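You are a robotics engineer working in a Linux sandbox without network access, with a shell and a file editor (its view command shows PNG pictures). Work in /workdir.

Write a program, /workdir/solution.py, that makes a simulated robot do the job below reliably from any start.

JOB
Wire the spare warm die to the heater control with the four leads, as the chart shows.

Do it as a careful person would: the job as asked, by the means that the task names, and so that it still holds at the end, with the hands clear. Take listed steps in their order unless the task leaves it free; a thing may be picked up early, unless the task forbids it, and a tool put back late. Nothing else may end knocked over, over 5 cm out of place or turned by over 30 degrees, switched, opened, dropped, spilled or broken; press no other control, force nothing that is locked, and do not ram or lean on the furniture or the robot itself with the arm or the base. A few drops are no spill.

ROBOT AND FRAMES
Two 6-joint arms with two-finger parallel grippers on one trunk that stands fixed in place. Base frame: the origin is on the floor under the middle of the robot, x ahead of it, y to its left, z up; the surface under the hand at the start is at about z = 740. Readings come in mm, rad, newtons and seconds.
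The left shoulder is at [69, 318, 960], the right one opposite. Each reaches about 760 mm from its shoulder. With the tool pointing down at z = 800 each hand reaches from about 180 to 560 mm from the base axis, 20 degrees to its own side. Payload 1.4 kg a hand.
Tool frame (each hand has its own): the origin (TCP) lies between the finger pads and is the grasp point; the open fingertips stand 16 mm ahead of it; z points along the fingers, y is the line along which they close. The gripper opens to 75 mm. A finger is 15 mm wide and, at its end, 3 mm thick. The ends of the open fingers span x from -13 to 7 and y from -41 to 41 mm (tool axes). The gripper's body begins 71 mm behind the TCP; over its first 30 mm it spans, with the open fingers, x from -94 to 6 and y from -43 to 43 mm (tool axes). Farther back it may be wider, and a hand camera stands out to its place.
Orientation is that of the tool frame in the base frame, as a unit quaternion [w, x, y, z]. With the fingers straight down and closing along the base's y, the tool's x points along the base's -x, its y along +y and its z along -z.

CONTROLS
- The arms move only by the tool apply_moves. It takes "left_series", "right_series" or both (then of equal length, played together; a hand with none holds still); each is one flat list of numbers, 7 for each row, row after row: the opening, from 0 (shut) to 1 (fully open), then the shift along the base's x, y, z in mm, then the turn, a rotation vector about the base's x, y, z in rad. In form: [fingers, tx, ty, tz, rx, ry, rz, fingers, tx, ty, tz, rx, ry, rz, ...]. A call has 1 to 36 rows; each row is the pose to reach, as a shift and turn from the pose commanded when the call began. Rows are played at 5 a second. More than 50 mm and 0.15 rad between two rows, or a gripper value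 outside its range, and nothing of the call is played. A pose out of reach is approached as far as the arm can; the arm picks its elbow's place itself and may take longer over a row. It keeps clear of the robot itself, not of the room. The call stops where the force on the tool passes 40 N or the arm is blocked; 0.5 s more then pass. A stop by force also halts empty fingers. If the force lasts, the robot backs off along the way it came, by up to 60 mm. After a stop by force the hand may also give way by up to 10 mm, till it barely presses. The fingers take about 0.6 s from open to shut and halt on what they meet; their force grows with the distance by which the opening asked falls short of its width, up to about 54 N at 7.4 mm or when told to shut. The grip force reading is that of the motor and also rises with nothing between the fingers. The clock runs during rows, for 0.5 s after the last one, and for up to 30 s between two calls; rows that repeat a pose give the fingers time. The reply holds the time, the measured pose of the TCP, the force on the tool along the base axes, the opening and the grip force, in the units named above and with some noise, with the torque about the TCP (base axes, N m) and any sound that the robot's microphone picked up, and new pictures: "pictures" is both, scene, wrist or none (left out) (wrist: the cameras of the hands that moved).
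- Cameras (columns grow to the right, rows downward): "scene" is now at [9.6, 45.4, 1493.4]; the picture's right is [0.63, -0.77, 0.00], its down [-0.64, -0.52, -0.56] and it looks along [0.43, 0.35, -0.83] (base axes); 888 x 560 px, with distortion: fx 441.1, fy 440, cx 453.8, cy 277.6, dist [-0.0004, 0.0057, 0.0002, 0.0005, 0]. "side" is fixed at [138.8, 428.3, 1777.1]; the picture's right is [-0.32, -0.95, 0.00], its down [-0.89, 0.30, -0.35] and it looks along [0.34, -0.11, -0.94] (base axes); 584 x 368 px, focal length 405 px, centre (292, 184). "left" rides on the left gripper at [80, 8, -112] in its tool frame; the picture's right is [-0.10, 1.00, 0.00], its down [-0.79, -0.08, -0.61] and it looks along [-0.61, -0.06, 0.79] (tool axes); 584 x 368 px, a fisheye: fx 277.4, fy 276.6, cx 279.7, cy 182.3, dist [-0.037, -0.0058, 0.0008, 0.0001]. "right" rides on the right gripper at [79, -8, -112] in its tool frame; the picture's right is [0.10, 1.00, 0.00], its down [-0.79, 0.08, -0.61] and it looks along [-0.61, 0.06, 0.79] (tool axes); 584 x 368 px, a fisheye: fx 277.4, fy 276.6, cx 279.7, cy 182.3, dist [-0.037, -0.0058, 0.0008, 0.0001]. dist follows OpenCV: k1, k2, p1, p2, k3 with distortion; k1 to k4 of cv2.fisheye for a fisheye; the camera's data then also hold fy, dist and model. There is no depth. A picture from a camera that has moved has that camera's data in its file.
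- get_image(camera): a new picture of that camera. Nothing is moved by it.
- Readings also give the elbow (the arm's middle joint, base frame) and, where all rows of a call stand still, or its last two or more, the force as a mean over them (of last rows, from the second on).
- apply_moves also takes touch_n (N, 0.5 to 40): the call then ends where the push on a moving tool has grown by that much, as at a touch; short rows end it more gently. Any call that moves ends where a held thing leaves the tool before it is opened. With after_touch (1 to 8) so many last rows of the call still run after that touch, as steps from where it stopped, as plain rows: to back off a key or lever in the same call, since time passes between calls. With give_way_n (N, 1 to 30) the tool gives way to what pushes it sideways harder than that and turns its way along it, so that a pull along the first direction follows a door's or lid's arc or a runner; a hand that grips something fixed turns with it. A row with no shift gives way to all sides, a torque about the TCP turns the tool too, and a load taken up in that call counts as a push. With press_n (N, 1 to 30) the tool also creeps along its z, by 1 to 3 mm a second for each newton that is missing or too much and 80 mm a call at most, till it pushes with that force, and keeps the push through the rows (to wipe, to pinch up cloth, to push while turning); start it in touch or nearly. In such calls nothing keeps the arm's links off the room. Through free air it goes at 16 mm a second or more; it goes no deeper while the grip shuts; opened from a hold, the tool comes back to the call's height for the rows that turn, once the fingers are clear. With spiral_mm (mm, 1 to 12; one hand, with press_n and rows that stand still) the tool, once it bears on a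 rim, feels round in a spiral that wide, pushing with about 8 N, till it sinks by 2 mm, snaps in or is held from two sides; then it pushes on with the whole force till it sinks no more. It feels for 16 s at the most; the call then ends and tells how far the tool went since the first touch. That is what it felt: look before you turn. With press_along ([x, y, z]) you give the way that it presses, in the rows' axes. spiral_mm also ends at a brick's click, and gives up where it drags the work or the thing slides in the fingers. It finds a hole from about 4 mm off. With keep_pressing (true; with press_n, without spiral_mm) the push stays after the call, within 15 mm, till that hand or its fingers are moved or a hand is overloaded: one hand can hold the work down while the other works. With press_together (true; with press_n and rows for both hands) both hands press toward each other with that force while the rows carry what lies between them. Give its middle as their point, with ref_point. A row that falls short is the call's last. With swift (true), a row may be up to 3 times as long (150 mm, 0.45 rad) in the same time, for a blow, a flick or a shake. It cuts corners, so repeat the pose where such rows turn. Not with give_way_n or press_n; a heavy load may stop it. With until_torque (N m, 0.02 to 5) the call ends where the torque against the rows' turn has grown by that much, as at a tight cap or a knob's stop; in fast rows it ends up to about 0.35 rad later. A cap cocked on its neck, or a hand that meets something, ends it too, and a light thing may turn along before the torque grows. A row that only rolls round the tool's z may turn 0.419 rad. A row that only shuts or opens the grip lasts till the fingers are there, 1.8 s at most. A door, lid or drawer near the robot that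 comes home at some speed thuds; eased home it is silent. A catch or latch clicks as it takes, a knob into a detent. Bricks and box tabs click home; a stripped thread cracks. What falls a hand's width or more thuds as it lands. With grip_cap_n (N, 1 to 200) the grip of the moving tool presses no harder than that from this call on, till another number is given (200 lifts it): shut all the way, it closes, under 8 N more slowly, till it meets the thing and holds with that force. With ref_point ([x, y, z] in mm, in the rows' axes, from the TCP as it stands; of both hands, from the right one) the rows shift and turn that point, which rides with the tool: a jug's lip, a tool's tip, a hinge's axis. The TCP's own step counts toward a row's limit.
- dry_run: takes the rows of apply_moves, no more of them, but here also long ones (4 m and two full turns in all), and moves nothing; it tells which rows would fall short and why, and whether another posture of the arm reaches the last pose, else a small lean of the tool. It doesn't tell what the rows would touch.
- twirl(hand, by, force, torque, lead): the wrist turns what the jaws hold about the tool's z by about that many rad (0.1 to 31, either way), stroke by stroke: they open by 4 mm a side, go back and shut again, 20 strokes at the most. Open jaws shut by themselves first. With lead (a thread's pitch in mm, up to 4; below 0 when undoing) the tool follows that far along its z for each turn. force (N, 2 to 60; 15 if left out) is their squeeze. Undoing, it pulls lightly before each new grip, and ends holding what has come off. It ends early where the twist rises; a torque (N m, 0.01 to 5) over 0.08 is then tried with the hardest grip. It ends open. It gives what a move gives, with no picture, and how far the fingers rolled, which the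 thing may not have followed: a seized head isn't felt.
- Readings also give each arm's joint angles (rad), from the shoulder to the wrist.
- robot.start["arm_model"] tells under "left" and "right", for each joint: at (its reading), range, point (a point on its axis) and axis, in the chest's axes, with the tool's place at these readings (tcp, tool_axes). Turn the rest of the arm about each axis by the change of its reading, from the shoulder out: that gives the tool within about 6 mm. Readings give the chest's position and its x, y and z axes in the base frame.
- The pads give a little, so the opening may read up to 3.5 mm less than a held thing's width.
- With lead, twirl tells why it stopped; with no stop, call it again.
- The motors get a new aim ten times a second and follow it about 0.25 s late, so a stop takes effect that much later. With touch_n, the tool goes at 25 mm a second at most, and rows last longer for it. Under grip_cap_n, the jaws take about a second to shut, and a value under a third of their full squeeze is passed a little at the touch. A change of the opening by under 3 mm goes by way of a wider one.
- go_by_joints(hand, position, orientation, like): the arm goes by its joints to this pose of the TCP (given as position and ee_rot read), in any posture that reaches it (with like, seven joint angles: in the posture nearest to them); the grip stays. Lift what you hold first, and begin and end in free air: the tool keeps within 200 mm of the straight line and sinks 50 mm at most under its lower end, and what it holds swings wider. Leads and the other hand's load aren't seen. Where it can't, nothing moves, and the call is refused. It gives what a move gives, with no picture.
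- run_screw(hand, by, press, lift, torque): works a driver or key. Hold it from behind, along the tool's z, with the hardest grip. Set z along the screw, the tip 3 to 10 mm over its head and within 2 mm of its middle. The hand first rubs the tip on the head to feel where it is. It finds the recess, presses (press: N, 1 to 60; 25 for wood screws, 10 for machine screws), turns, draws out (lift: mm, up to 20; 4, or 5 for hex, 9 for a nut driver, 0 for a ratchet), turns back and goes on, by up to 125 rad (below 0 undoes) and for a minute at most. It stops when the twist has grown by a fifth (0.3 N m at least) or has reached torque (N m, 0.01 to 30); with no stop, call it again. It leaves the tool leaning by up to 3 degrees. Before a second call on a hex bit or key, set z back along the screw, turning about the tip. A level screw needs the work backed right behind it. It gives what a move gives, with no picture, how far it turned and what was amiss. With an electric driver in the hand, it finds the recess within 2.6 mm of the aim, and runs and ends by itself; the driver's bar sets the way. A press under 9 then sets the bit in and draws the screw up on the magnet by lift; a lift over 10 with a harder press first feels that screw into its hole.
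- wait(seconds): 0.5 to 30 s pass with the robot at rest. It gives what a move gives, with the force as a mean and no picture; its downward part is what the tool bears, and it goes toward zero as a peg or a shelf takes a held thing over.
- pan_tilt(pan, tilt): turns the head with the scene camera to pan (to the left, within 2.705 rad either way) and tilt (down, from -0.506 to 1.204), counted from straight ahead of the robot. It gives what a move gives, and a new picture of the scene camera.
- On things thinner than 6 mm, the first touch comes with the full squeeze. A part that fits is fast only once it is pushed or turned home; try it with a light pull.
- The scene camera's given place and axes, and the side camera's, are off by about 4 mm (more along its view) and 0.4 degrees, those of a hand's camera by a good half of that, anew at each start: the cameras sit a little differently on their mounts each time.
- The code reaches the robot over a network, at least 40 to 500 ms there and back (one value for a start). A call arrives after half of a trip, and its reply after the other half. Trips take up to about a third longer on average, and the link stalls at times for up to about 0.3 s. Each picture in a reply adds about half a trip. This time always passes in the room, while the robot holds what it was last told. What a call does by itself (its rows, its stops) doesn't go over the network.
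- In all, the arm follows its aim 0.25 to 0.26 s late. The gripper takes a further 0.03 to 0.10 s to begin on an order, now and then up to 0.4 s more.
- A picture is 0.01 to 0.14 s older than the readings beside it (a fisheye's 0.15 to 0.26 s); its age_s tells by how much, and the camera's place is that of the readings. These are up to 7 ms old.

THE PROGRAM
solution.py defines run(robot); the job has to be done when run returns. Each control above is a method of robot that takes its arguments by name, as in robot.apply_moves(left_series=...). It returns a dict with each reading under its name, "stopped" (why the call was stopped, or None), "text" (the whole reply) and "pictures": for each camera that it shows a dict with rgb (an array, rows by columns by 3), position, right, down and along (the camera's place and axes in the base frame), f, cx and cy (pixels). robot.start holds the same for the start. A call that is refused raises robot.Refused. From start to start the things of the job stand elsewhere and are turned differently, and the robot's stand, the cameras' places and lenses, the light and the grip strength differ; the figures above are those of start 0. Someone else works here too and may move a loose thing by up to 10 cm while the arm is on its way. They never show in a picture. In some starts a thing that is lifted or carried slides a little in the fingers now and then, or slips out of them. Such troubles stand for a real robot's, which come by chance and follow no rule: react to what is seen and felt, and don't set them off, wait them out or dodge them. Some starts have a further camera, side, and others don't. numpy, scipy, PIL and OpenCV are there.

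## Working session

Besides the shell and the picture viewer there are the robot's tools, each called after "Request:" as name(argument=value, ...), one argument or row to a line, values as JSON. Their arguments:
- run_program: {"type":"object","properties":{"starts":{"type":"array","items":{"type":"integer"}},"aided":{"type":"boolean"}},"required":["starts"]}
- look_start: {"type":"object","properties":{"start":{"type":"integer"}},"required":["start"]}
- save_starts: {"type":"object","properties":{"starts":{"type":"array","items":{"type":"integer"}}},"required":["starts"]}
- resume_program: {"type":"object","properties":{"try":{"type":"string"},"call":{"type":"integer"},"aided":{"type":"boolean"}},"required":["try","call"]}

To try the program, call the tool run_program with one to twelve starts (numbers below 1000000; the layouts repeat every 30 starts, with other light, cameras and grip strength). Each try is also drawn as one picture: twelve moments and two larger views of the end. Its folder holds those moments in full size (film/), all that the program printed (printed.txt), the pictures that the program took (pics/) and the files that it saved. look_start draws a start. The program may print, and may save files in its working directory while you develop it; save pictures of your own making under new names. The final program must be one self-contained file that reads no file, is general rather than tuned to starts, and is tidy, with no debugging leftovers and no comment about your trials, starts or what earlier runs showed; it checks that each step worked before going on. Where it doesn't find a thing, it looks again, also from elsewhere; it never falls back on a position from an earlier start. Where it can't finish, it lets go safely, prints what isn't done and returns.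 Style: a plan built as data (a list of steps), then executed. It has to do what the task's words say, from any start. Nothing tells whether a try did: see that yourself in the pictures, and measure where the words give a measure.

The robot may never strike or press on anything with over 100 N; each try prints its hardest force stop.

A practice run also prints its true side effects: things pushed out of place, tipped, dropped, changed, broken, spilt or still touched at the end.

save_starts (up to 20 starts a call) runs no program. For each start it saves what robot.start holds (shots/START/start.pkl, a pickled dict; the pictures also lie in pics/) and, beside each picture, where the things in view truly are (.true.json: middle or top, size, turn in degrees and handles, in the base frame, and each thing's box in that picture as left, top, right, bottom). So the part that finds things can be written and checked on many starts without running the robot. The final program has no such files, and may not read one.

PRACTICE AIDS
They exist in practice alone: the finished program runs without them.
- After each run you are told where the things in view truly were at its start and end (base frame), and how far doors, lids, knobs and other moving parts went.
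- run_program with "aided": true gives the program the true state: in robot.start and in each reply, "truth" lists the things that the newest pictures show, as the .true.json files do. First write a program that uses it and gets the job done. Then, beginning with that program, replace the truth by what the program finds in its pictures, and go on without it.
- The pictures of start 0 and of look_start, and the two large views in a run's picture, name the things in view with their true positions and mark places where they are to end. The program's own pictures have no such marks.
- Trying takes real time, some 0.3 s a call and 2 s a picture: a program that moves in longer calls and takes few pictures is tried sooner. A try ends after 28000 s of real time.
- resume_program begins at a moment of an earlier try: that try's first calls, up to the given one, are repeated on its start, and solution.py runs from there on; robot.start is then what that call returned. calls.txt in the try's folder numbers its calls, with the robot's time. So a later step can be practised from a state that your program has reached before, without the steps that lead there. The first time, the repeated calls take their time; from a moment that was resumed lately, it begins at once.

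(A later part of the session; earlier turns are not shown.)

```bash
cd /workdir; wc -l src/*.py; cat src/g_cell.py
```

```text
  188 src/a_core.py
  119 src/b_fronts.py
   93 src/c_plugs.py
  153 src/d_survey.py
   47 src/d_tchart.py
   62 src/e_kin.py
  138 src/f_arm.py
  391 src/g_cell.py
   75 src/g_tinsert.py
  381 src/h_skills.py
   37 src/i_run.py
 1684 total
# ---------------------------------------------------------------- planning

ROBOT_BOXES = [((-200, -415, 700), (152, 415, 868)), ((15, 255, 850), (105, 345, 1080)), ((15, -345, 850), (105, -255, 1080))]
# The hand's pitch, and how far a plug's middle lies ahead of the TCP, so that the hand stays above the boxes while the plug goes home.
HOLDS = [(37 * DEG, 11.0), (32 * DEG, 15.0)]
PLUG_OPENING, CABLE_OPENING, WIDE_OPENING = 25.0, 15.0, 45.0
PLUG_WIDTHS, CABLE_WIDTHS = (11.5, 15.5), (1.2, 5.5)  # what the shut fingers may read
STIFF_LENGTH = 85.0  # so much of a lead follows the fingers like a rod
CLEAR_OF_FRONTS = -35.0  # a loose end that lies nearer gets dragged along the boxes, where no finger reaches it
NO_LOAD = np.zeros((0, 3))


def held_pose(hold):
    """A plug that is held in this way, in the tool's frame."""
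    return inverse(tool_pose((-hold[1], 0, 12), 0, hold[0]))


class Approach:
    """A way into a socket: the hold, the roll about the pin, and how far before the front the pin's tip is aimed.

    Where the robot's body is near, the plug comes in swung aside about its tip, and straightens as it enters.
    """

    def __init__(self, colour, socket, hold, roll, spare, swing):
        self.colour, self.socket, self.hold, self.roll, self.swing = colour, socket, hold, roll, swing
        self.pin, self.standoff, self.tip = PIN[colour], PIN[colour] + spare, X * (BODY[0] + PIN[colour])

    def plug(self, rig, gap):
        """The plug's pose while its body stands this far from the front."""
        swung = about(Z, self.swing * ramp(gap, self.pin - 8, self.pin))
        return socket_pose(rig, self.socket, gap) @ pose(self.tip, swung) @ pose(-self.tip, about(X, self.roll))


def lying(place, yaw, radius):
    return flat_pose(place.real, place.imag, BENCH + radius, yaw)


class Grip:
    """A way to take a plug, or the cable, from the bench.

    The hand leans along the target's x, or against it, and is rolled about that line. It may stand askew: the fingers square a plug up.
    """

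    def __init__(self, colour, target, on_plug=True, hold=HOLDS[0], roll=0.0, skew=0.0, backward=False):
        self.colour, self.target, self.on_plug, self.hold, self.roll, self.backward = colour, target, on_plug, hold, roll, backward
        self.opening, self.radius = (PLUG_OPENING + 22 * abs(skew), BODY[2]) if on_plug else (CABLE_OPENING, CABLE_RADIUS)
        self.skin = hand_points(round(self.opening))
        self.effort = 1.2 * abs(roll) + 6 * roll ** 2 * (not on_plug) + 0.4 * abs(skew) + 1.2 * skew ** 2
        self.yaw = skew + np.pi * backward
        tool, up = tool_pose(-hold[1] * X, 0, hold[0], roll), about(X, roll) @ Z
        lowest = carry(tool, self.skin[:4])[:, 2].min()
        self.offset = flat_pose(0, 0, 0, self.yaw) @ shifted(tool, -up * (self.radius + lowest) / up[2])

    def tool(self, lift=0.0):
        """The hand's pose with the fingertips this far above the bench."""
        return shifted(self.target @ self.offset, Z * lift)

    def moved(self, place, yaw):
        """The same hold, upright, with the target at another place on the bench."""
        return Grip(self.colour, lying(place, yaw, self.radius), self.on_plug, self.hold, backward=self.backward)


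def plugging_grips(colour, target, hold):
    """The grips from which a plug can go straight into a socket."""
    return [Grip(colour, target, True, hold, roll * DEG, skew * DEG) for roll in (0, -13, 13) for skew in (0, -12, 12, -24, 24, -35, 35)]


def moving_grips(colour, target, on_plug, backward):
    """The grips by which a plug or the cable can be laid elsewhere."""
    rolls, skews = ((0, -12, 12, -23, 23), (0, -25, 25)) if on_plug else ((0, -8, 8, -15, 15, -23, 23), (0,))
    return [Grip(colour, target, on_plug, (pitch * DEG, (0.27 if on_plug else 0.2) * pitch), roll * DEG, skew * DEG, backward)
            for pitch in (15, 0, 35) for roll in rolls for skew in skews if abs(roll) < 20 or pitch < 20]


def length_of(path):
    return np.abs(np.diff(path)).sum()


def drag(path, places):
    """Where the far end of a long piece of lead gets to, and its heading, when the near end is pulled to places."""
    run = np.r_[0, np.cumsum(np.abs(np.diff(path)))]
    nodes = np.interp(np.linspace(0, run[-1], int(run[-1] / 50) + 2), run, path)
    points = np.tile(nodes[:, None], len(places))
    for share in np.linspace(0, 1, 13)[1:]:
        points[0] = nodes[0] + share * (places - nodes[0])
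        for k, link in enumerate(np.abs(np.diff(nodes))):
            way = points[k + 1] - points[k]
            points[k + 1] = points[k] + way * link / np.maximum(np.abs(way), link)
    return points[-1], np.angle(points[-1] - points[-2])


def swing(path, places, turns):
    """The same for a stiff piece that is also turned."""
    return places + (path[-1] - path[0]) * np.exp(1j * turns), np.angle(path[-1] - path[-2]) + turns


def foresee(path, places, turns):
    """The same for any piece once it is let go, with the doubt (0 to 1) of it. The cable behind a stiff piece springs it partly back."""
    along = np.angle(path[-1] - path[0])
    if length_of(path) > STIFF_LENGTH:
        ends, headings = drag(path, places)
        return ends, headings, ramp(np.abs(ends - path[-1]), 0, 25)
    behind, _ = drag(path[0] - np.exp(1j * along) * np.array([0, 90]), places)
    tension = wrap(np.angle(places - behind) - along - turns)
    return *swing(path, places, turns + 0.45 * tension), np.minimum(length_of(path) / 200 + np.abs(tension) / 4, 1)


class Planner:
    """What is known of the bench, and the choice of grips and routes."""

    FIELD = np.arange(-400, 301, 20.0), np.arange(-640, 641, 32.0), np.arange(0, 360, 15) * DEG  # plug poses in the rig's frame

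    def __init__(self, arm, rig, wiring):
        self.arm, self.rig, self.wiring = arm, rig, wiring
        self.leads, self.approaches, self.seated = {}, {}, set()
        self.tried, self.aimed = [], []  # where leads were gripped, and which way their plugs were meant to point
        self.daring = np.inf  # how much hindrance is put up with

    def local(self, places):
        return (places - spot(self.rig[:3, 3])) * np.exp(-1j * yaw_of(self.rig))

    def open_bench(self, local):
        """Which places in the rig's frame lie before the boxes and in plain view."""
        ahead = (local * np.exp(1j * yaw_of(self.rig))).real + self.rig[0, 3]
        return (local.real > BENCH_EDGE + 30) & (local.real < -60) & (np.abs(local.imag) < 450) & (ahead > 225)

    def rig_clearance(self, tool, points):
        """The least distance of points of the tool from the rig, its plugs and the chart."""
        return box_distance(carry(inverse(self.rig) @ tool, points), RIG_BOXES + [CHART_BOX] + plug_boxes(self.seated)).min(axis=-1)

    def body_clearance(self, tool, points):
        """The same for the robot's body."""
        return box_distance(carry(self.arm.order(tool), points), ROBOT_BOXES).min(axis=-1)

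    def clearance(self, tool, points):
        return np.minimum(self.rig_clearance(tool, points), self.body_clearance(tool, points) - 3)

    def room(self, tool):
        return joint_room(self.arm.read_joints(tool))

    # ------------------------------------------------------------ routes

    def danger(self, route, points, margin):
        """By how much a route falls short of the room that the hand and the joints should have."""
        lacks = np.maximum([14 - self.rig_clearance(route, points), margin - self.body_clearance(route, points), 300 * (0.04 - self.room(route))], 0)
        return (lacks.max(axis=1) + lacks.mean(axis=1)).sum()

    def raised(self, tool, level, points, margin):
        """The best pose at a level above the tool's, and the cost of the way there."""
        rise = Z * max(0, level - tool[2, 3])
        ways = [shifted(tool, np.linspace(0, rise + aside, 5)) for aside in (0, -35 * self.rig[:3, 0], 40 * X)]
        costs = [self.danger(way, points, margin) / 2 + 2 * (way is not ways[0]) for way in ways]
        return ways[np.argmin(costs)][-1], min(costs)

    def route(self, goal, points, height, margin):
        """A way from the hand's pose up, across and down to goal: low, direct, and clear of the rig and the robot's body."""
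        arm, best = self.arm, (np.inf, None)
        for lift in (0, 30, 70, 120, 180):
            (first, up), (last, down) = (self.raised(end, BENCH + height + lift, points, margin) for end in (arm.tool, goal))
            swept = arm.sweep(first, last)
            straight = pose(np.linspace(first[:3, 3], last[:3, 3], len(swept)), swept[:, :3, :3])
            for bulge, route in itertools.product((0, 0.15, -0.15, 0.35, -0.35), (straight, swept)):
                cost = up + down + lift / 15 + 25 * abs(bulge)
                if cost < best[0]:
                    route = shifted(route, (route[:, :3, 3] - arm.shoulder) * np.outer(np.sin(np.linspace(0, np.pi, len(route))), (bulge, bulge, 0)))
                    cost += self.danger(route, points, margin) + max(0, BENCH + height - 20 - route[:, 2, 3].min())
                    best = min(best, (cost, route), key=lambda option: option[0])
        debug("route risk", round(best[0], 1)) if best[0] > 12 else 0  #D
        return np.r_[best[1], [goal]]

    def looking_poses(self, count):
        """Easy poses, as unlike each other as may be, from which the hand's camera sees the sockets."""
        stands = np.array(list(itertools.product((-120, -80, -170), (-60, 20, -140, 100, -220), (120, 80), (0, 35, -35, 70, -70), (35, 15), (0, 20, -20))))
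        tools = tool_pose(stands[:, :3], *stands[:, 3:].T * DEG)
        rays = np.array([(0, y, SOCKET_HEIGHT) for y in SOCKETS.values()]) - carry(tools, [CAMERA_PLACE])
        ranges = np.linalg.norm(rays, axis=-1)
        seen = (rays @ tools[:, :3, :3] @ CAMERA_AXIS > 0.75 * ranges) & (rays[..., 0] > 0.55 * ranges) & (ranges < 330)
        tools = self.rig @ tools[seen.sum(axis=1) >= 3]
        tools = tools[(self.room(tools) > 0.15) & (self.clearance(tools, hand_points(20)) > 30)]
        joints, chosen = self.arm.joints(tools) * (1.5, 1.5, 1.5, 1, 1, 0.5), [0]
        while len(chosen) < min(count, len(tools)):
            chosen.append(np.linalg.norm(joints[:, None] - joints[chosen], axis=2).min(axis=1).argmax())
        return tools[chosen[:1] + sorted(chosen[1:], key=lambda index: joints[index, 0] - 3 * joints[index, 5])]

    def best_approach(self, colour, socket):
        """The way of holding a plug that leaves the hand most room, from before the socket to home."""
        best = np.inf, None
        for hold, roll, spare, swing in itertools.product(HOLDS, np.arange(-30, 31, 5) * DEG, (12, 8), np.array([0, 3, 6]) * DEG):
            cost = abs(roll) + 0.4 * (hold != HOLDS[0]) + (12 - spare) / 20 + 6 * swing
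            if cost < best[0]:
                approach = Approach(colour, socket, hold, roll, spare, swing)
                tools = np.array([approach.plug(self.rig, gap) for gap in (approach.standoff, approach.pin, 1)]) @ inverse(held_pose(hold))
                cost += (max(0, 0.3 - self.room(tools).min()) * 6 + max(0, 10 - self.body_clearance(tools, hand_points(14)).min()) / 6
                         + max(0, 3 - self.rig_clearance(tools[-1], hand_points(14, 12))) / 2)
                best = min(best, (cost, approach), key=lambda option: option[0])
        debug("approach", socket, round(best[0], 2), best[1].hold[1], round(best[1].roll / DEG), best[1].standoff, round(best[1].swing / DEG))  #D
        return best[1]

    # ------------------------------------------------------------ grips

    def strain(self, grip):
        """What speaks against a grip at each of its targets: zero where it is easy, infinite where it cannot be done."""
        tools = grip.tool().reshape(-1, 4, 4)
        room, free = self.room(tools), np.zeros(len(tools))
        within = room > 0.08
        if within.any():
            room[within] = np.minimum(room[within], self.room(shifted(tools[within], 45 * Z)))
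            free[within] = self.clearance(tools[within], grip.skin)
        return np.where((room > 0.08) & (free > 8), grip.effort + ramp(room, 0.25, 0.08) / 2 + ramp(free, 20, 8), np.inf)

    def hindrance(self, grip, with_pin=False):
        """What speaks against a grip because other cable lies where the fingers come down, or on the pin; and earlier tries there."""
        place, least = spot(grip.target[:3, 3]), 50.0
        for colour, lead in self.leads.items():
            near = (lead.outline - place) * np.exp(-1j * yaw_of(grip.target))
            foreign = (colour != grip.colour) | (np.abs(near.imag) > 7 + 0.5 * np.abs(near.real))
            zones = [(near * np.exp(-1j * grip.yaw), 13, grip.opening / 2 + 3)]
            zones += [(near - BODY[0] - PIN[grip.colour] / 2, PIN[grip.colour] / 2 + 3, 3)] * with_pin
            for places, length, width in zones:
                gaps = np.maximum(np.abs(places.real) - length, np.abs(places.imag) - width) - lead.radii
                least = gaps[foreign].min(initial=least)
        tries = sum(colour == grip.colour and on_plug == grip.on_plug and abs(before - place) < 15 for colour, on_plug, before in self.tried)
        hindrance = np.interp(least, (-8, -2, 0, 6), (5, 2.5, 0.8, 0)) + 1.2 * tries
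        return hindrance if hindrance < self.daring else np.inf

    def plug_move(self, colour, limit):
        """The best grip from which a loose plug can go straight into a socket, and that socket; None if there is none.

        The lead's other loose end must not lie beyond limit, toward the boxes.
        """
        lead, best = self.leads[colour], (2.2, None)
        ends = [paths[0][-1] for paths in self.loose_ends(colour) if paths]
        for own, plug in enumerate(lead.plugs):
            if any(self.local(end).real > limit for end in ends[:own] + ends[own + 1:]):
                continue
            to_left = (self.local(spot(plug[:3, 3])) - self.local(lead.outline.mean())).imag
            socket = max(set(self.wiring[colour]) - self.seated, key=lambda name: SOCKETS[name] * to_left)
            for grip in plugging_grips(colour, plug, self.approaches[socket].hold):
                cost = self.strain(grip)[0] + self.hindrance(grip, True)
                if cost < best[0]:
                    best = cost, (grip, socket)
                    grip.info = round(cost, 2), round(self.hindrance(grip, True), 2)  #D
        return best[1]

    # ------------------------------------------------------------ laying a lead elsewhere

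    def work_left(self):
        """For each pose of a plug on the bench, about how many moves it needs before it can be plugged in."""
        x, y, yaw = np.meshgrid(*self.FIELD, indexing="ij")
        open_bench = self.open_bench(x + 1j * y)
        plugs, work = self.rig @ flat_pose(x[open_bench], y[open_bench], BODY[2], yaw[open_bench]), np.full(x.shape, np.inf)
        direct = [self.strain(grip) for grip in plugging_grips(None, plugs, HOLDS[0])]
        movable = [self.strain(grip) for backward in (False, True) for grip in moving_grips(None, plugs, True, backward) if grip.effort < 0.3]
        work[open_bench] = np.minimum(0.6 * np.min(direct, axis=0), 1.2 + 0.4 * np.min(movable, axis=0))
        way = ndimage.distance_transform_edt(np.tile(work > 0.5, 3), sampling=(20, 32, 15))
        return np.tile(np.minimum(work, 2) + 0.4 * (wrap(yaw) / np.pi) ** 2, 3) + way / 200

    def outlooks(self):
        """The same where the plug's pose is foreseen well, and where only roughly."""
        return [ndimage.gaussian_filter(self.work_left, spread, mode="nearest") for spread in ((0.6, 0.4, 1), (1.4, 0.9, 3))]

    def outlook(self, colour, places, yaws, doubt=0.0):
        """What speaks against a plug coming to lie at these poses; with full doubt they are only roughly foreseen."""
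        (xs, ys, turns), local = self.FIELD, self.local(places)
        cells = [(local.real - xs[0]) / 20, (local.imag - ys[0]) / 32, len(turns) * (1 + (yaws - yaw_of(self.rig)) / (2 * np.pi) % 1)]
        sure, rough = (ndimage.map_coordinates(field, cells, order=1, mode="nearest") for field in self.outlooks)
        others = np.concatenate([lead.outline for name, lead in self.leads.items() if name != colour] + [[np.inf]])
        crowded = np.mean([ramp(np.abs((places + ahead * np.exp(1j * yaws))[:, None] - others).min(axis=1), 42, 14) for ahead in (-5, 20)], axis=0)
        return (1 - doubt) * (sure + 0.8 * crowded) + doubt * (rough + 0.4 * crowded + 0.25)

    def anchors(self, colour):
        """Where the cable leaves the seated plugs of a lead."""
        return [spot(carry(socket_pose(self.rig, name), -X * (BODY[0] + BOOT))) for name in self.wiring[colour] if name in self.seated]

    def destinations(self, colour, slack, turns):
        """Places in front of the boxes to which a point of a lead can be taken, slack being its way to a seated end; each with each turn."""
        places = spot(carry(self.rig, [(x, y, 0) for x in range(-250, -60, 20) for y in range(-420, 421, 30) if self.open_bench(np.array(x + 1j * y))]))
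        for anchor in self.anchors(colour):
            places = places[np.abs(places - anchor) < slack]
        return (axis.ravel() for axis in np.meshgrid(places, turns))

    def plug_rest(self, grip, held_at):
        """A grip that lays a held plug down where it is easy to take again."""
        places, turns = self.destinations(grip.colour, CABLE_LENGTH - 80, np.arange(-90, 91, 15) * DEG)
        yaws = yaw_of(held_at) + turns
        best = np.argmin(self.outlook(grip.colour, places, yaws) + np.abs(places - spot(held_at[:3, 3])) / 500 + np.abs(turns) / 4
                         + self.strain(grip.moved(places, yaws)))
        return grip.moved(places[best], yaws[best])

    def loose_ends(self, colour):
        """For each loose end, the path to its plug from each point of the cable. The place of an unseen plug is guessed."""
        lead, ends = self.leads[colour], []
        boots = [spot(carry(plug, -X * (BODY[0] + BOOT))) for plug in lead.plugs]
        for plug, boot in zip(lead.plugs, boots):
            ends.append([np.r_[path, spot(plug[:3, 3])] for path in lead.trace(boot)])
        known = boots + self.anchors(colour)
        while len(known) < 2 and len(lead.spots) > 1:
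            origin = known[0] if known else max(lead.trace(lead.spots[0]), key=length_of)[0]
            longest = max(lead.trace(origin), key=lambda path: length_of(path) * (np.abs(np.diff(path[:-1])).max(initial=0) < 90))
            way = longest[0] - longest[min(3, len(longest) - 1)]
            missing = np.clip(CABLE_LENGTH - length_of(longest), 0, CABLE_LENGTH if boots or self.anchors(colour) else 60)
            beyond = longest[0] + (missing + BOOT + BODY[0]) * np.exp(1j * np.angle(way))
            ends.append([np.r_[path, beyond] for path in lead.trace(longest[0] + 0.1 * way)])
            known.append(longest[0])
        return ends

    def holds(self, colour):
        """The grips by which a lead may be moved, the best first: each with its cost and its paths to the loose ends."""
        lead, ends, found = self.leads[colour], self.loose_ends(colour), []
        if not len(lead.spots) or not ends:
            return found
        on_cable = [(lying(place, along, CABLE_RADIUS), paths) for place, along, paths in zip(lead.spots, lead.cable[:, 2], zip(*ends))
                    if all(length_of(path[:-1]) > (14 if end < len(lead.plugs) else 35) for end, path in enumerate(paths))
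                    and all(abs(place - anchor) > 110 for anchor in self.anchors(colour))]
        on_plugs = []
        for own, plug in enumerate(lead.plugs):
            place, nearest = spot(plug[:3, 3]), np.argmin([length_of(path) for path in ends[own]])
            on_plugs.append((plug, [spot(carry(plug, [0 * X, X])) if end == own else np.r_[place, paths[nearest]] for end, paths in enumerate(ends)]))
        for (on_plug, targets), backward in itertools.product(((False, on_cable), (True, on_plugs)), (False, True)):
            if targets:
                styles = moving_grips(colour, np.array([target for target, _ in targets]), on_plug, backward)
                costs = np.array([self.strain(grip) + abs(grip.hold[0] - 15 * DEG) / 3 for grip in styles])
                for (target, paths), cost, style in zip(targets, costs.min(axis=0), costs.argmin(axis=0)):
                    grip = copy.copy(styles[style])
                    grip.target, path = target, min(paths, key=length_of)
                    doubt = length_of(path) / 400 + np.abs(np.diff(path[:-1])).max(initial=9) / 100
                    found.append((cost + self.hindrance(grip) + doubt, grip, paths))
        return sorted((item for item in found if item[0] < np.inf), key=lambda item: item[0])

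    def best_move(self, grip, paths):
        """Where to take a gripped lead so that its plugs come to lie well: the cost, and the grip there."""
        start, nearest = spot(grip.target[:3, 3]), min(map(length_of, paths))
        turns = np.arange(-120, 121, 15) * DEG if nearest < STIFF_LENGTH else np.arange(-45, 46, 15) * DEG
        places, turns = self.destinations(grip.colour, CABLE_LENGTH + BOOT + BODY[0] - nearest - 45, turns)
        if not len(places):
            return np.inf, None
        there = grip.moved(places, yaw_of(grip.target) + turns)
        change = self.arm.read_joints(there.tool()) - self.arm.read_joints(grip.tool())
        line = self.local(np.linspace(start, places, 20))
        costs = (self.strain(there) / 2 + np.abs(places - start) / 400 + np.abs(turns) / 5
                 + 3 * ((line.real > 0) & (np.abs(line.imag) < 255))[2:].any(axis=0))
        for colour, lead in self.leads.items():
            crossings = self.leads[grip.colour].spots[np.abs(self.leads[grip.colour].spots[:, None] - lead.spots).min(axis=1, initial=99) < 12]
            if len(self.anchors(colour)) == 2 and len(crossings):
                span = sum(np.abs(places - anchor) for anchor in self.anchors(colour)) - np.abs(crossings - start).min()
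                costs += 3 * ramp(span, CABLE_LENGTH - 30, CABLE_LENGTH + 40)
        costs[np.abs(change[:, 0] - change[:, 5] - turns) > np.pi / 2] = np.inf
        places, turns, costs = (values[costs < np.inf] for values in (places, turns, costs))
        if not len(places):
            return np.inf, None
        idle = 1
        expected = []  #D
        for path in sorted(paths, key=length_of, reverse=True):
            ends, headings, doubt = foresee(path, places, turns)
            stays = ramp(np.abs(ends - path[-1] + 30 * (np.exp(1j * headings) - np.exp(1j * np.angle(path[-1] - path[-2])))), 45, 15)
            costs += 2 * np.maximum(self.outlook(grip.colour, ends, headings, doubt), 1.5 * stays)
            costs += 2 * ramp(self.local(ends).real, CLEAR_OF_FRONTS - 20, CLEAR_OF_FRONTS + 10)
            idle = np.minimum(idle, stays)
            if length_of(path) > STIFF_LENGTH:
                costs += 1.5 * np.maximum(((places - start) * np.exp(-1j * np.angle(path[-1] - start))).real, 0) / length_of(path)
            if length_of(path) < 220:
                costs += 2 * ramp(self.local(swing(path, places, turns)[0]).real, BENCH_EDGE + 45, BENCH_EDGE)
            expected.append((length_of(path), ends, headings))  #D
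        costs += 2 * idle + sum(0.5 * ramp(np.cos(headings - heading), 0, 0.7) for colour, heading in self.aimed if colour == grip.colour)
        best = costs.argmin()
        there = grip.moved(places[best], yaw_of(grip.target) + turns[best])
        there.heading = headings[best]
        there.expected = [(ends[best], headings[best]) for _, ends, headings in sorted(expected, key=lambda item: item[0])]  #D
        return costs[best], there

    def relay(self, colour):
        """The grips, before and after, that best bring the loose ends of a lead to hand; None if there are none."""
        best, taken = (np.inf, None), []
        for cost, grip, paths in self.holds(colour):
            place, yaw = spot(grip.target[:3, 3]), yaw_of(grip.target) + grip.yaw
            if len(taken) < 20 and all(abs(place - other) > 25 or abs(wrap(yaw - heading)) > 2 for other, heading in taken):
                taken.append((place, yaw))
                more, there = self.best_move(grip, paths)
                if cost + more < best[0]:
                    best = cost + more, (grip, there)
                    grip.info = round(cost, 2), round(more, 2), [round(length_of(path)) for path in paths]  #D
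        return best[1]

    def next_move(self, colour):
        """A grip on a plug and its socket, or some grip and where to take it; None if nothing can be done."""
        impatience = 20 * max(0, sum(item[0] == colour for item in self.tried) - 4)
        return self.plug_move(colour, CLEAR_OF_FRONTS + impatience) or self.relay(colour) or self.plug_move(colour, np.inf)
```

```bash
cd /workdir; cat src/h_skills.py
```

```text
# ---------------------------------------------------------------- the work

# Poses in the rig's frame from which the hand looks for a lead: x, y, z, then yaw, pitch and roll in degrees.
SEARCH_STANDS = [(-150, 0, 200, 90, 0, 0), (-150, 0, 200, -90, 0, 0), (-130, 250, 200, 70, 0, 0), (-130, -200, 200, -70, 0, 0),
                 (20, 0, 220, 90, 0, 0), (20, 0, 220, -90, 0, 0)]
HEAD_TURNS = [(0, 0.95), (0.1, 1.1), (-0.25, 0.9), (0.3, 0.85), (-0.1, 0.7)]  # pan away from the boxes, and tilt
PIN_OFFSETS = [(0, 0), (0, 2.5), (0, -2.5), (2.5, 0), (-2.5, 0)]  # aside and up, for one try after another
HOME_GAP, STIRRED = 6.0, 1.2  # from above, a seated plug looks no farther out than that, and keeps its place that well
PUSHES = (15, 19, 24)  # N, with a new grip before each harder push
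DARINGS = (1.6, 1.6, 3.2, 9, 9, 9)  # for one round through the leads after another
MOST_MOVES = 60


class Job:
    """The robot's skills. Each checks its result and raises Setback if it did not work."""

    def __init__(self, robot):
        self.robot = robot
        self.arms = [Arm(robot, side) for side in ("left", "right")]
        self.arm = self.rig = self.wiring = self.plan = self.holding = None
        self.unsure, self.inspected, self.first_seen = set(), [], {}
        self.fresh = self.at_socket = False
        self.floor = 1.0  # how much sooner than reckoned the fingertips meet the bench

    # ------------------------------------------------------------ moving

    @staticmethod
    def rest_pose(arm):
        return arm.tool_at(np.array([1.8 * np.sign(arm.shoulder[1]), 0.2, 1.45, 1.35, 0, 0]))

    def stand(self, x, y, z, *angles):
        """A looking pose; None if the hand cannot stand there."""
        tool = self.rig @ tool_pose((x, y, z), *np.multiply(angles, DEG))
        return tool if self.plan.room(tool) > 0.1 and self.plan.clearance(tool, hand_points(20)) > 30 else None

    def travel(self, goal, load=NO_LOAD, height=95.0, opening=None, look=False, tolerance=15.0, onward=()):
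        """Move to goal, if the robot's own body allows the poses that are to follow it."""
        arm = self.arm
        points = np.r_[hand_points(round(max(arm.width, opening or 0))), load]
        for margin in (20, 35, 55):
            route = self.plan.route(goal, points, height, margin)
            if arm.can_follow(np.array([*route, *onward])):
                break
            debug("route refused", margin)  #D
        else:
            if onward:
                raise Setback("the robot's own body is in the way")
        leash = 10 + 10 * self.plan.daring if self.holding and self.plan.seated else np.inf  # a caught lead must not tug at seated plugs
        reply = arm.play(arm.order(route), opening, look=look, leash=leash)
        if not reply["stopped"] and tolerance / 2 < np.linalg.norm(arm.tool[:3, 3] - goal[:3, 3]) < leash:
            debug("   off", arm.tool[:3, 3] - goal[:3, 3])  #D
            reply = arm.play([arm.order(goal)], look=look)
        if reply["stopped"] or np.linalg.norm(arm.tool[:3, 3] - goal[:3, 3]) > tolerance:
            self.fresh = False
            raise Setback("the arm did not get where it was sent")
        return reply

    def clear_view(self):
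        for arm in self.arms:
            raised = shifted(arm.tool, Z * max(0, BENCH + 250 - arm.tool[2, 3]))
            if arm.play(arm.order(arm.sweep(raised, self.rest_pose(arm))), opening=20)["stopped"]:
                raise Setback(f"the {arm.side} arm was stopped on its way aside")

    def park(self):
        if np.linalg.norm(self.arm.tool[:3, 3] - self.rest_pose(self.arm)[:3, 3]) > 50:
            self.travel(self.rest_pose(self.arm), height=130, tolerance=50)

    # ------------------------------------------------------------ looking

    def head_view(self, pan, tilt):
        return View(self.robot.pan_tilt(pan=float(pan), tilt=float(tilt))["pictures"]["scene"])

    def bench_view(self, pan=0.0, tilt=0.95):
        return self.head_view(np.angle(spot(carry(self.rig, -60 * X))) + pan, tilt)

    def find_boxes(self):
        for pan, tilt in [(0.5, 0.95), (0, 0.95), (-0.5, 0.95), (0.9, 1.05), (0.3, 0.7)]:
            self.rig, match = find_rig(self.head_view(pan, tilt), 550 * np.array([np.cos(pan), np.sin(pan), 0]))
            if match > 0.5:
                debug("rig", self.rig[:2, 3], yaw_of(self.rig) / DEG, match)  #D
                self.arm = self.arms[int(self.rig[1, 3] < 0)]
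                return
        raise Setback("the heater control and the die holder were not found")

    def read_wiring(self):
        for pan, tilt in HEAD_TURNS:
            self.wiring = read_chart(self.bench_view(pan, tilt))
            if self.wiring:
                debug("chart", pan, tilt, self.wiring)  #D
                self.plan = Planner(self.arm, self.rig, self.wiring)
                return
        raise Setback("the chart could not be read")

    def calibrate(self):
        """Look at the fronts from several poses to learn the arm's errors."""
        arm = self.arm
        for tool in self.plan.looking_poses(11):
            view = arm.view(self.travel(tool, height=110, look=True))
            known = len(arm.sightings) > 2
            match = match_fronts(view, self.rig, arm.tool[:3, 3], (6, 2 * DEG) if known else (15, 4 * DEG), 16 if known else 36)
            debug("  calib", _local(self, tool), match and (len(match[1]), round(np.abs(view.project(match[1]) - match[2]).mean(), 1)))  #D
            if match:
                arm.learn(view, *match[1:])
        debug("errors", arm.errors[:6] / DEG, arm.errors[6:12], arm.errors[12:] / DEG)  #D
        if len(arm.sightings) < 4:
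            raise Setback("the hand's camera did not find the sockets")
        self.plan.approaches = {socket: self.plan.best_approach(colour, socket) for colour in self.wiring for socket in self.wiring[colour]}

    def sight_fronts(self, reply):
        """The hand's picture, and the rig's frame as it shows there."""
        view = self.arm.view(reply)
        match = match_fronts(view, self.rig, self.arm.tool[:3, 3], (3, 0.15 * DEG), 10)
        debug("NOFRONTS") if not match else 0  #D
        return view, view.pose @ inverse(match[0]) @ self.rig if match else self.rig

    def see_leads(self, view):
        self.plan.leads = find_leads(view, self.rig, {colour: self.filled(colour) for colour in self.wiring})

    def survey(self):
        """Find the leads, and note the sockets whose plugs do not look seated or have stirred."""
        self.park()
        view = self.bench_view()
        self.see_leads(view)
        self.fresh = True
        SPY.note("survey", (self.rig, self.arm.errors, set(self.plan.seated), list(self.plan.tried), self.wiring))  #D
        debug("survey", {colour: (len(lead.plugs), len(lead.cable)) for colour, lead in self.plan.leads.items()})  #D
        for colour in self.wiring:
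            for socket in self.filled(colour):
                place = find_plugged(view, self.rig, socket, colour)
                gap, aside = (99, 0) if place is None else place
                first_gap, first_aside = self.first_seen.setdefault(socket, (gap, aside))
                stirred = max(gap - first_gap, abs(aside - first_aside)) > STIRRED
                if self.inspected.count(socket) < (3 if stirred else 1 if gap > HOME_GAP else 0):
                    self.unsure.add(socket)

    def search(self, colour):
        """Look for a lead from other places, until something can be done with it."""
        self.fresh = False
        self.park()
        for pan, tilt in HEAD_TURNS[1:3]:
            self.see_leads(self.bench_view(pan, tilt))
            move = self.plan.next_move(colour)
            if move:
                return move
        for stand in SEARCH_STANDS:
            tool = self.stand(*stand)
            if tool is not None:
                self.see_leads(self.arm.view(self.travel(tool, look=True)))
                move = self.plan.next_move(colour)
                if move:
                    return move
        return None

    def find_target(self, view, grip, reach):
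        """Move the grip's target to where this picture shows it."""
        place, yaw, found = np.r_[grip.target[:2, 3], BENCH + grip.radius], yaw_of(grip.target), None
        if grip.on_plug:
            plug, score = search_plug(view, grip.colour, place, reach, yaw + np.arange(-30, 31, 10) * DEG)
            fits = [fit_plug(view, grip.colour, plug @ pose(abs(roll) * 4 * Z, about(X, roll)), np.r_[6, 3, 2.5, 4 * DEG, 1.5 * DEG, 6 * DEG])
                    for roll in (0, 0.5, -0.5)]
            debug("     fits", [round(fit[1], 2) for fit in fits])  #D
            plug, share = max(fits, key=lambda fit: fit[1] + 0.15 * (fit is fits[0]))
            debug("     plug seen", plug[:3, 3] - place, round(wrap(yaw_of(plug) - yaw) / DEG), round(score, 2), round(share, 2))  #D
            if score > 0.55 and share > 0.4:
                found = flat_pose(*plug[:3, 3], yaw_of(plug))
        else:
            paint, points = bench_map(view, view.paint(grip.colour), CABLE_RADIUS, place, (reach + 12, reach + 12), 1, yaw)
            cable = cable_points(paint, points, 1, 3)
            if len(cable):
                x, y, along = cable[np.abs(spot(cable) - spot(place)).argmin()]
                debug("     cable seen", np.r_[x, y] - place[:2], round(wrap(2 * (along - yaw)) / 2 / DEG))  #D
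                if np.cos(2 * (along - yaw)) > 0:
                    found = flat_pose(x, y, place[2], yaw + wrap(2 * (along - yaw)) / 2)
        if found is None:
            self.fresh = False
            raise Setback(f"the {grip.colour} lead is not where it was")
        grip.target[:] = found
        if self.plan.clearance(grip.tool(), grip.skin) < 3 or self.plan.room(grip.tool()) < 0.03:
            raise Setback(f"there is no room for the hand at the {grip.colour} lead")

    # ------------------------------------------------------------ picking up and laying down

    def shut(self, grip, look=False):
        arm = self.arm
        self.holding = grip
        reply = arm.play([arm.aim], opening=0, hold=4, touching=True, look=look)
        debug("     shut", arm.width)  #D
        self.check_hold()
        return reply

    def check_hold(self):
        low, high = np.add(PLUG_WIDTHS, (0, 12 * abs(self.holding.roll))) if self.holding.on_plug else CABLE_WIDTHS
        if not low < self.arm.width < high:
            raise Setback(f"the {self.holding.colour} lead is not properly in the fingers")

    def release(self):
        """Open the fingers and lift them away; over the bench, spread them so that no cable stays caught between them."""
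        arm, over_bench = self.arm, not self.at_socket
        arm.play([arm.aim], opening=max(PLUG_OPENING if self.holding.on_plug else CABLE_OPENING, arm.width + 8), hold=2, touching=True)
        self.holding, self.at_socket, across = None, False, arm.tool[:3, 1]
        arm.play([arm.order(shifted(arm.tool, 32 * (Z - across * across[2])))], step=15)
        ways = shifted(arm.tool, np.outer((0, 25), Z))
        if over_bench and self.plan.clearance(ways, hand_points(WIDE_OPENING)).min() > 5 and self.plan.room(ways).min() > 0.04:
            arm.play(arm.order(ways[1:]), opening=WIDE_OPENING, step=8)

    def take(self, grip, look=False):
        """Close the fingers on the grip's target. Gives the last reply."""
        arm = self.arm
        self.find_target(arm.view(self.travel(grip.tool(45), opening=grip.opening, look=True, onward=[grip.tool()])), grip, 20)
        self.find_target(arm.view(arm.play([arm.order(grip.tool(lift)) for lift in (35, 19)], step=15, look=True)), grip, 8)
        self.fresh = False
        arm.play([arm.order(grip.tool(17 if grip.on_plug else 9))], step=15)
        arm.play([arm.order(grip.tool(self.floor + 3)), arm.order(grip.tool(self.floor), -Z * (2.5 + 6 * abs(grip.roll)))], step=8, touching=True)
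        self.floor = (self.floor + np.clip(arm.loaded_tool[2, 3] - grip.tool()[2, 3] - 1, 0, 4)) / 2
        debug("     down", grip.target[:3, :3].T @ (arm.loaded_tool[:3, 3] - grip.tool()[:3, 3]))  #D
        return self.shut(grip, look)

    def lay(self, there):
        self.travel(there.tool(12), height=50, tolerance=40)
        self.check_hold()
        self.arm.play([self.arm.order(there.tool(self.floor + 2))], step=8, touching=True)
        self.release()

    def let_go(self):
        """Lay down whatever is in the fingers, or leave it in its socket."""
        grip, arm = self.holding, self.arm
        if grip is None:
            return
        if self.at_socket:
            arm.play([arm.order(arm.loaded_tool)], step=9, touching=True)
            return self.release()
        try:
            if grip.on_plug and not grip.backward and arm.width > 8 and arm.tool[2, 3] > BENCH + 35:
                self.lay(self.plan.plug_rest(grip, arm.tool @ held_pose(grip.hold)))
        except Setback as setback:
            print("Setback:", setback)
        if self.holding:
            low = shifted(arm.tool, Z * min(0, BENCH + 22 - arm.tool[2, 3]))
            if arm.width > 1 and self.plan.clearance(low, grip.skin) > 5:
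                arm.play([arm.order(low)], step=15, touching=True)
            self.release()

    # ------------------------------------------------------------ plugging in

    def refit(self, view, colour, guess, spread, least_share):
        """The plug's pose in the fingers, as this picture shows it."""
        seen, share = fit_plug(view, colour, self.arm.tool @ guess, np.r_[spread, 0.3 * DEG, DEG, 0.3 * DEG], (8, 5, 3, 2, 1.5))
        tip = X * (BODY[0] + PIN[colour])
        held = shifted(guess, carry(inverse(self.arm.tool) @ seen, tip) - carry(guess, tip))
        ahead, aside, above = inverse(held)[:3, 3]
        debug("     refit", (inverse(guess) @ held)[:3, 3], "hold", inverse(held)[:3, 3], round(share, 2))  #D
        if share < least_share or not -22 < ahead < -2 or abs(aside) > 5 or not 4 < above < 19:
            raise Setback(f"the {colour} plug does not sit well in the fingers")
        return held

    def push_home(self, insertion, limits):
        """Seat the held plug and let go of it, or draw it back if its pin does not go in. Gives "fast", "stuck" or "out"."""
        self.at_socket = True
        self.unsure.add(insertion.approach.socket)
        if not insertion.seat(limits) and insertion.withdraw(10):
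            self.note_empty(insertion.approach.socket)
            return "out"
        self.let_go()
        return "fast" if self.arm.snapped else "stuck"

    def note_empty(self, socket):
        self.at_socket = False
        self.unsure.discard(socket)

    def note_seated(self, socket):
        self.plan.seated.add(socket)
        self.plan.aimed.clear()
        self.unsure.discard(socket)
        self.first_seen.pop(socket, None)

    def plug_in(self, grip, socket):
        """Take a plug from the bench and seat it."""
        arm, colour, approach = self.arm, grip.colour, self.plan.approaches[socket]
        view = arm.view(self.take(grip, look=True))
        guess = pose(carry(inverse(arm.loaded_tool), grip.target[:3, 3]) * (1, 0, 1), held_pose(grip.hold)[:3, :3])
        held = self.refit(view, colour, guess, (3, 2, 1.5), 0.35)
        debug("     held roll", round(approach.roll / DEG))  #D
        load = carry(held, np.outer((-BODY[0] - BOOT, BODY[0], BODY[0] + PIN[colour]), X) - BODY[2] * Z)
        reply = self.travel(approach.plug(self.rig, approach.standoff) @ inverse(held), load, height=75, look=True)
        for offset in PIN_OFFSETS:
            self.check_hold()
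            view, rig = self.sight_fronts(reply)
            held = self.refit(view, colour, held, (3, 1, 3), 0.65 if self.plan.daring < 3 else 0.45)
            reply, rig = None, rig @ pose((0, *offset))
            for gap in ((approach.standoff + approach.pin + 3) / 2, approach.pin + 3):
                arm.play([arm.order(approach.plug(rig, gap) @ inverse(held))], step=15)
            outcome = self.push_home(Insertion(arm, approach, rig, held), PUSHES)
            if outcome == "fast":
                return self.note_seated(socket)
            if outcome == "stuck":
                raise Setback(f"the {colour} plug sticks in {socket}")
        raise Setback(f"the {colour} plug did not go into {socket}")

    def take_plugged(self, socket):
        """Look at a socket from near and close the fingers on the plug in it; None if there is none."""
        arm, approach, self.fresh = self.arm, self.plan.approaches[socket], False
        held = held_pose(approach.hold)
        self.plan.seated.discard(socket)
        self.unsure.add(socket)

        def hand(rig, gap, lift):
            return approach.plug(rig, gap) @ pose(Z * lift) @ inverse(held)

        view, rig = self.sight_fronts(self.travel(hand(self.rig, 5, 40), opening=PLUG_OPENING, look=True))
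        place = find_plugged(view, rig, socket, approach.colour)
        if place is None:
            return self.note_empty(socket)
        gap = max(place[0], 1)
        for lift in (28, 18, 0):
            arm.play([arm.order(hand(rig, gap, lift))], step=10)
        self.at_socket = True
        self.shut(Grip(approach.colour, socket_pose(rig, socket, gap), hold=approach.hold))
        return Insertion(arm, approach, rig, held)

    def inspect(self, socket):
        """Make sure of a doubtful socket: push home the plug in it, if there is one."""
        self.inspected.append(socket)
        insertion = self.take_plugged(socket)
        if insertion:
            looked_home, outcome = insertion.place()[0] > -4, self.push_home(insertion, PUSHES[:2])
            if outcome == "out" or outcome == "stuck" and not looked_home:
                raise Setback(f"the plug does not go home in {socket}")
            self.note_seated(socket)

    def unplug(self, socket):
        """Begin anew with a lead whose loose end is out of reach: draw its plug and lay it down."""
        debug("UNPLUG", socket)  #D
        insertion = self.take_plugged(socket)
        if insertion and insertion.withdraw(PUSHES[1]):
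            self.note_empty(socket)
            self.plan.tried = [item for item in self.plan.tried if item[0] != insertion.approach.colour]
        self.let_go()

    def advance(self, colour):
        """Do the next thing that this lead needs. Tells whether anything could be done."""
        doubtful, last_resort = self.unsure.intersection(self.wiring[colour]), self.plan.daring == DARINGS[-1]
        if doubtful:
            self.inspect(min(doubtful))
            return True
        move = self.plan.next_move(colour) or last_resort and self.search(colour)
        if not move and last_resort and self.filled(colour):
            self.unplug(min(self.filled(colour)))
            return True
        if not move:
            return False
        grip, goal = move
        describe(self, grip, goal)  #D
        self.plan.tried.append((colour, grip.on_plug, spot(grip.target[:3, 3])))
        if goal in SOCKETS:
            self.plug_in(grip, goal)
        else:
            self.take(grip)
            self.lay(goal)
            self.plan.aimed.append((colour, goal.heading))
        return True

    def filled(self, colour):
        return self.plan.seated.intersection(self.wiring[colour]) - self.unsure

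    def connect(self, colour, daring):
        """Work on a lead until both its ends are seen to be seated."""
        self.plan.daring = daring
        for attempt in range(8, -1, -1):
            try:
                if not self.fresh:
                    self.survey()
                if len(self.filled(colour)) == 2:
                    return
                if not attempt or len(self.plan.tried) >= MOST_MOVES or not self.advance(colour):
                    break
            except (Setback, self.robot.Refused) as setback:
                print("Setback:", setback)
                self.let_go()
        raise Setback("it is put off")
```

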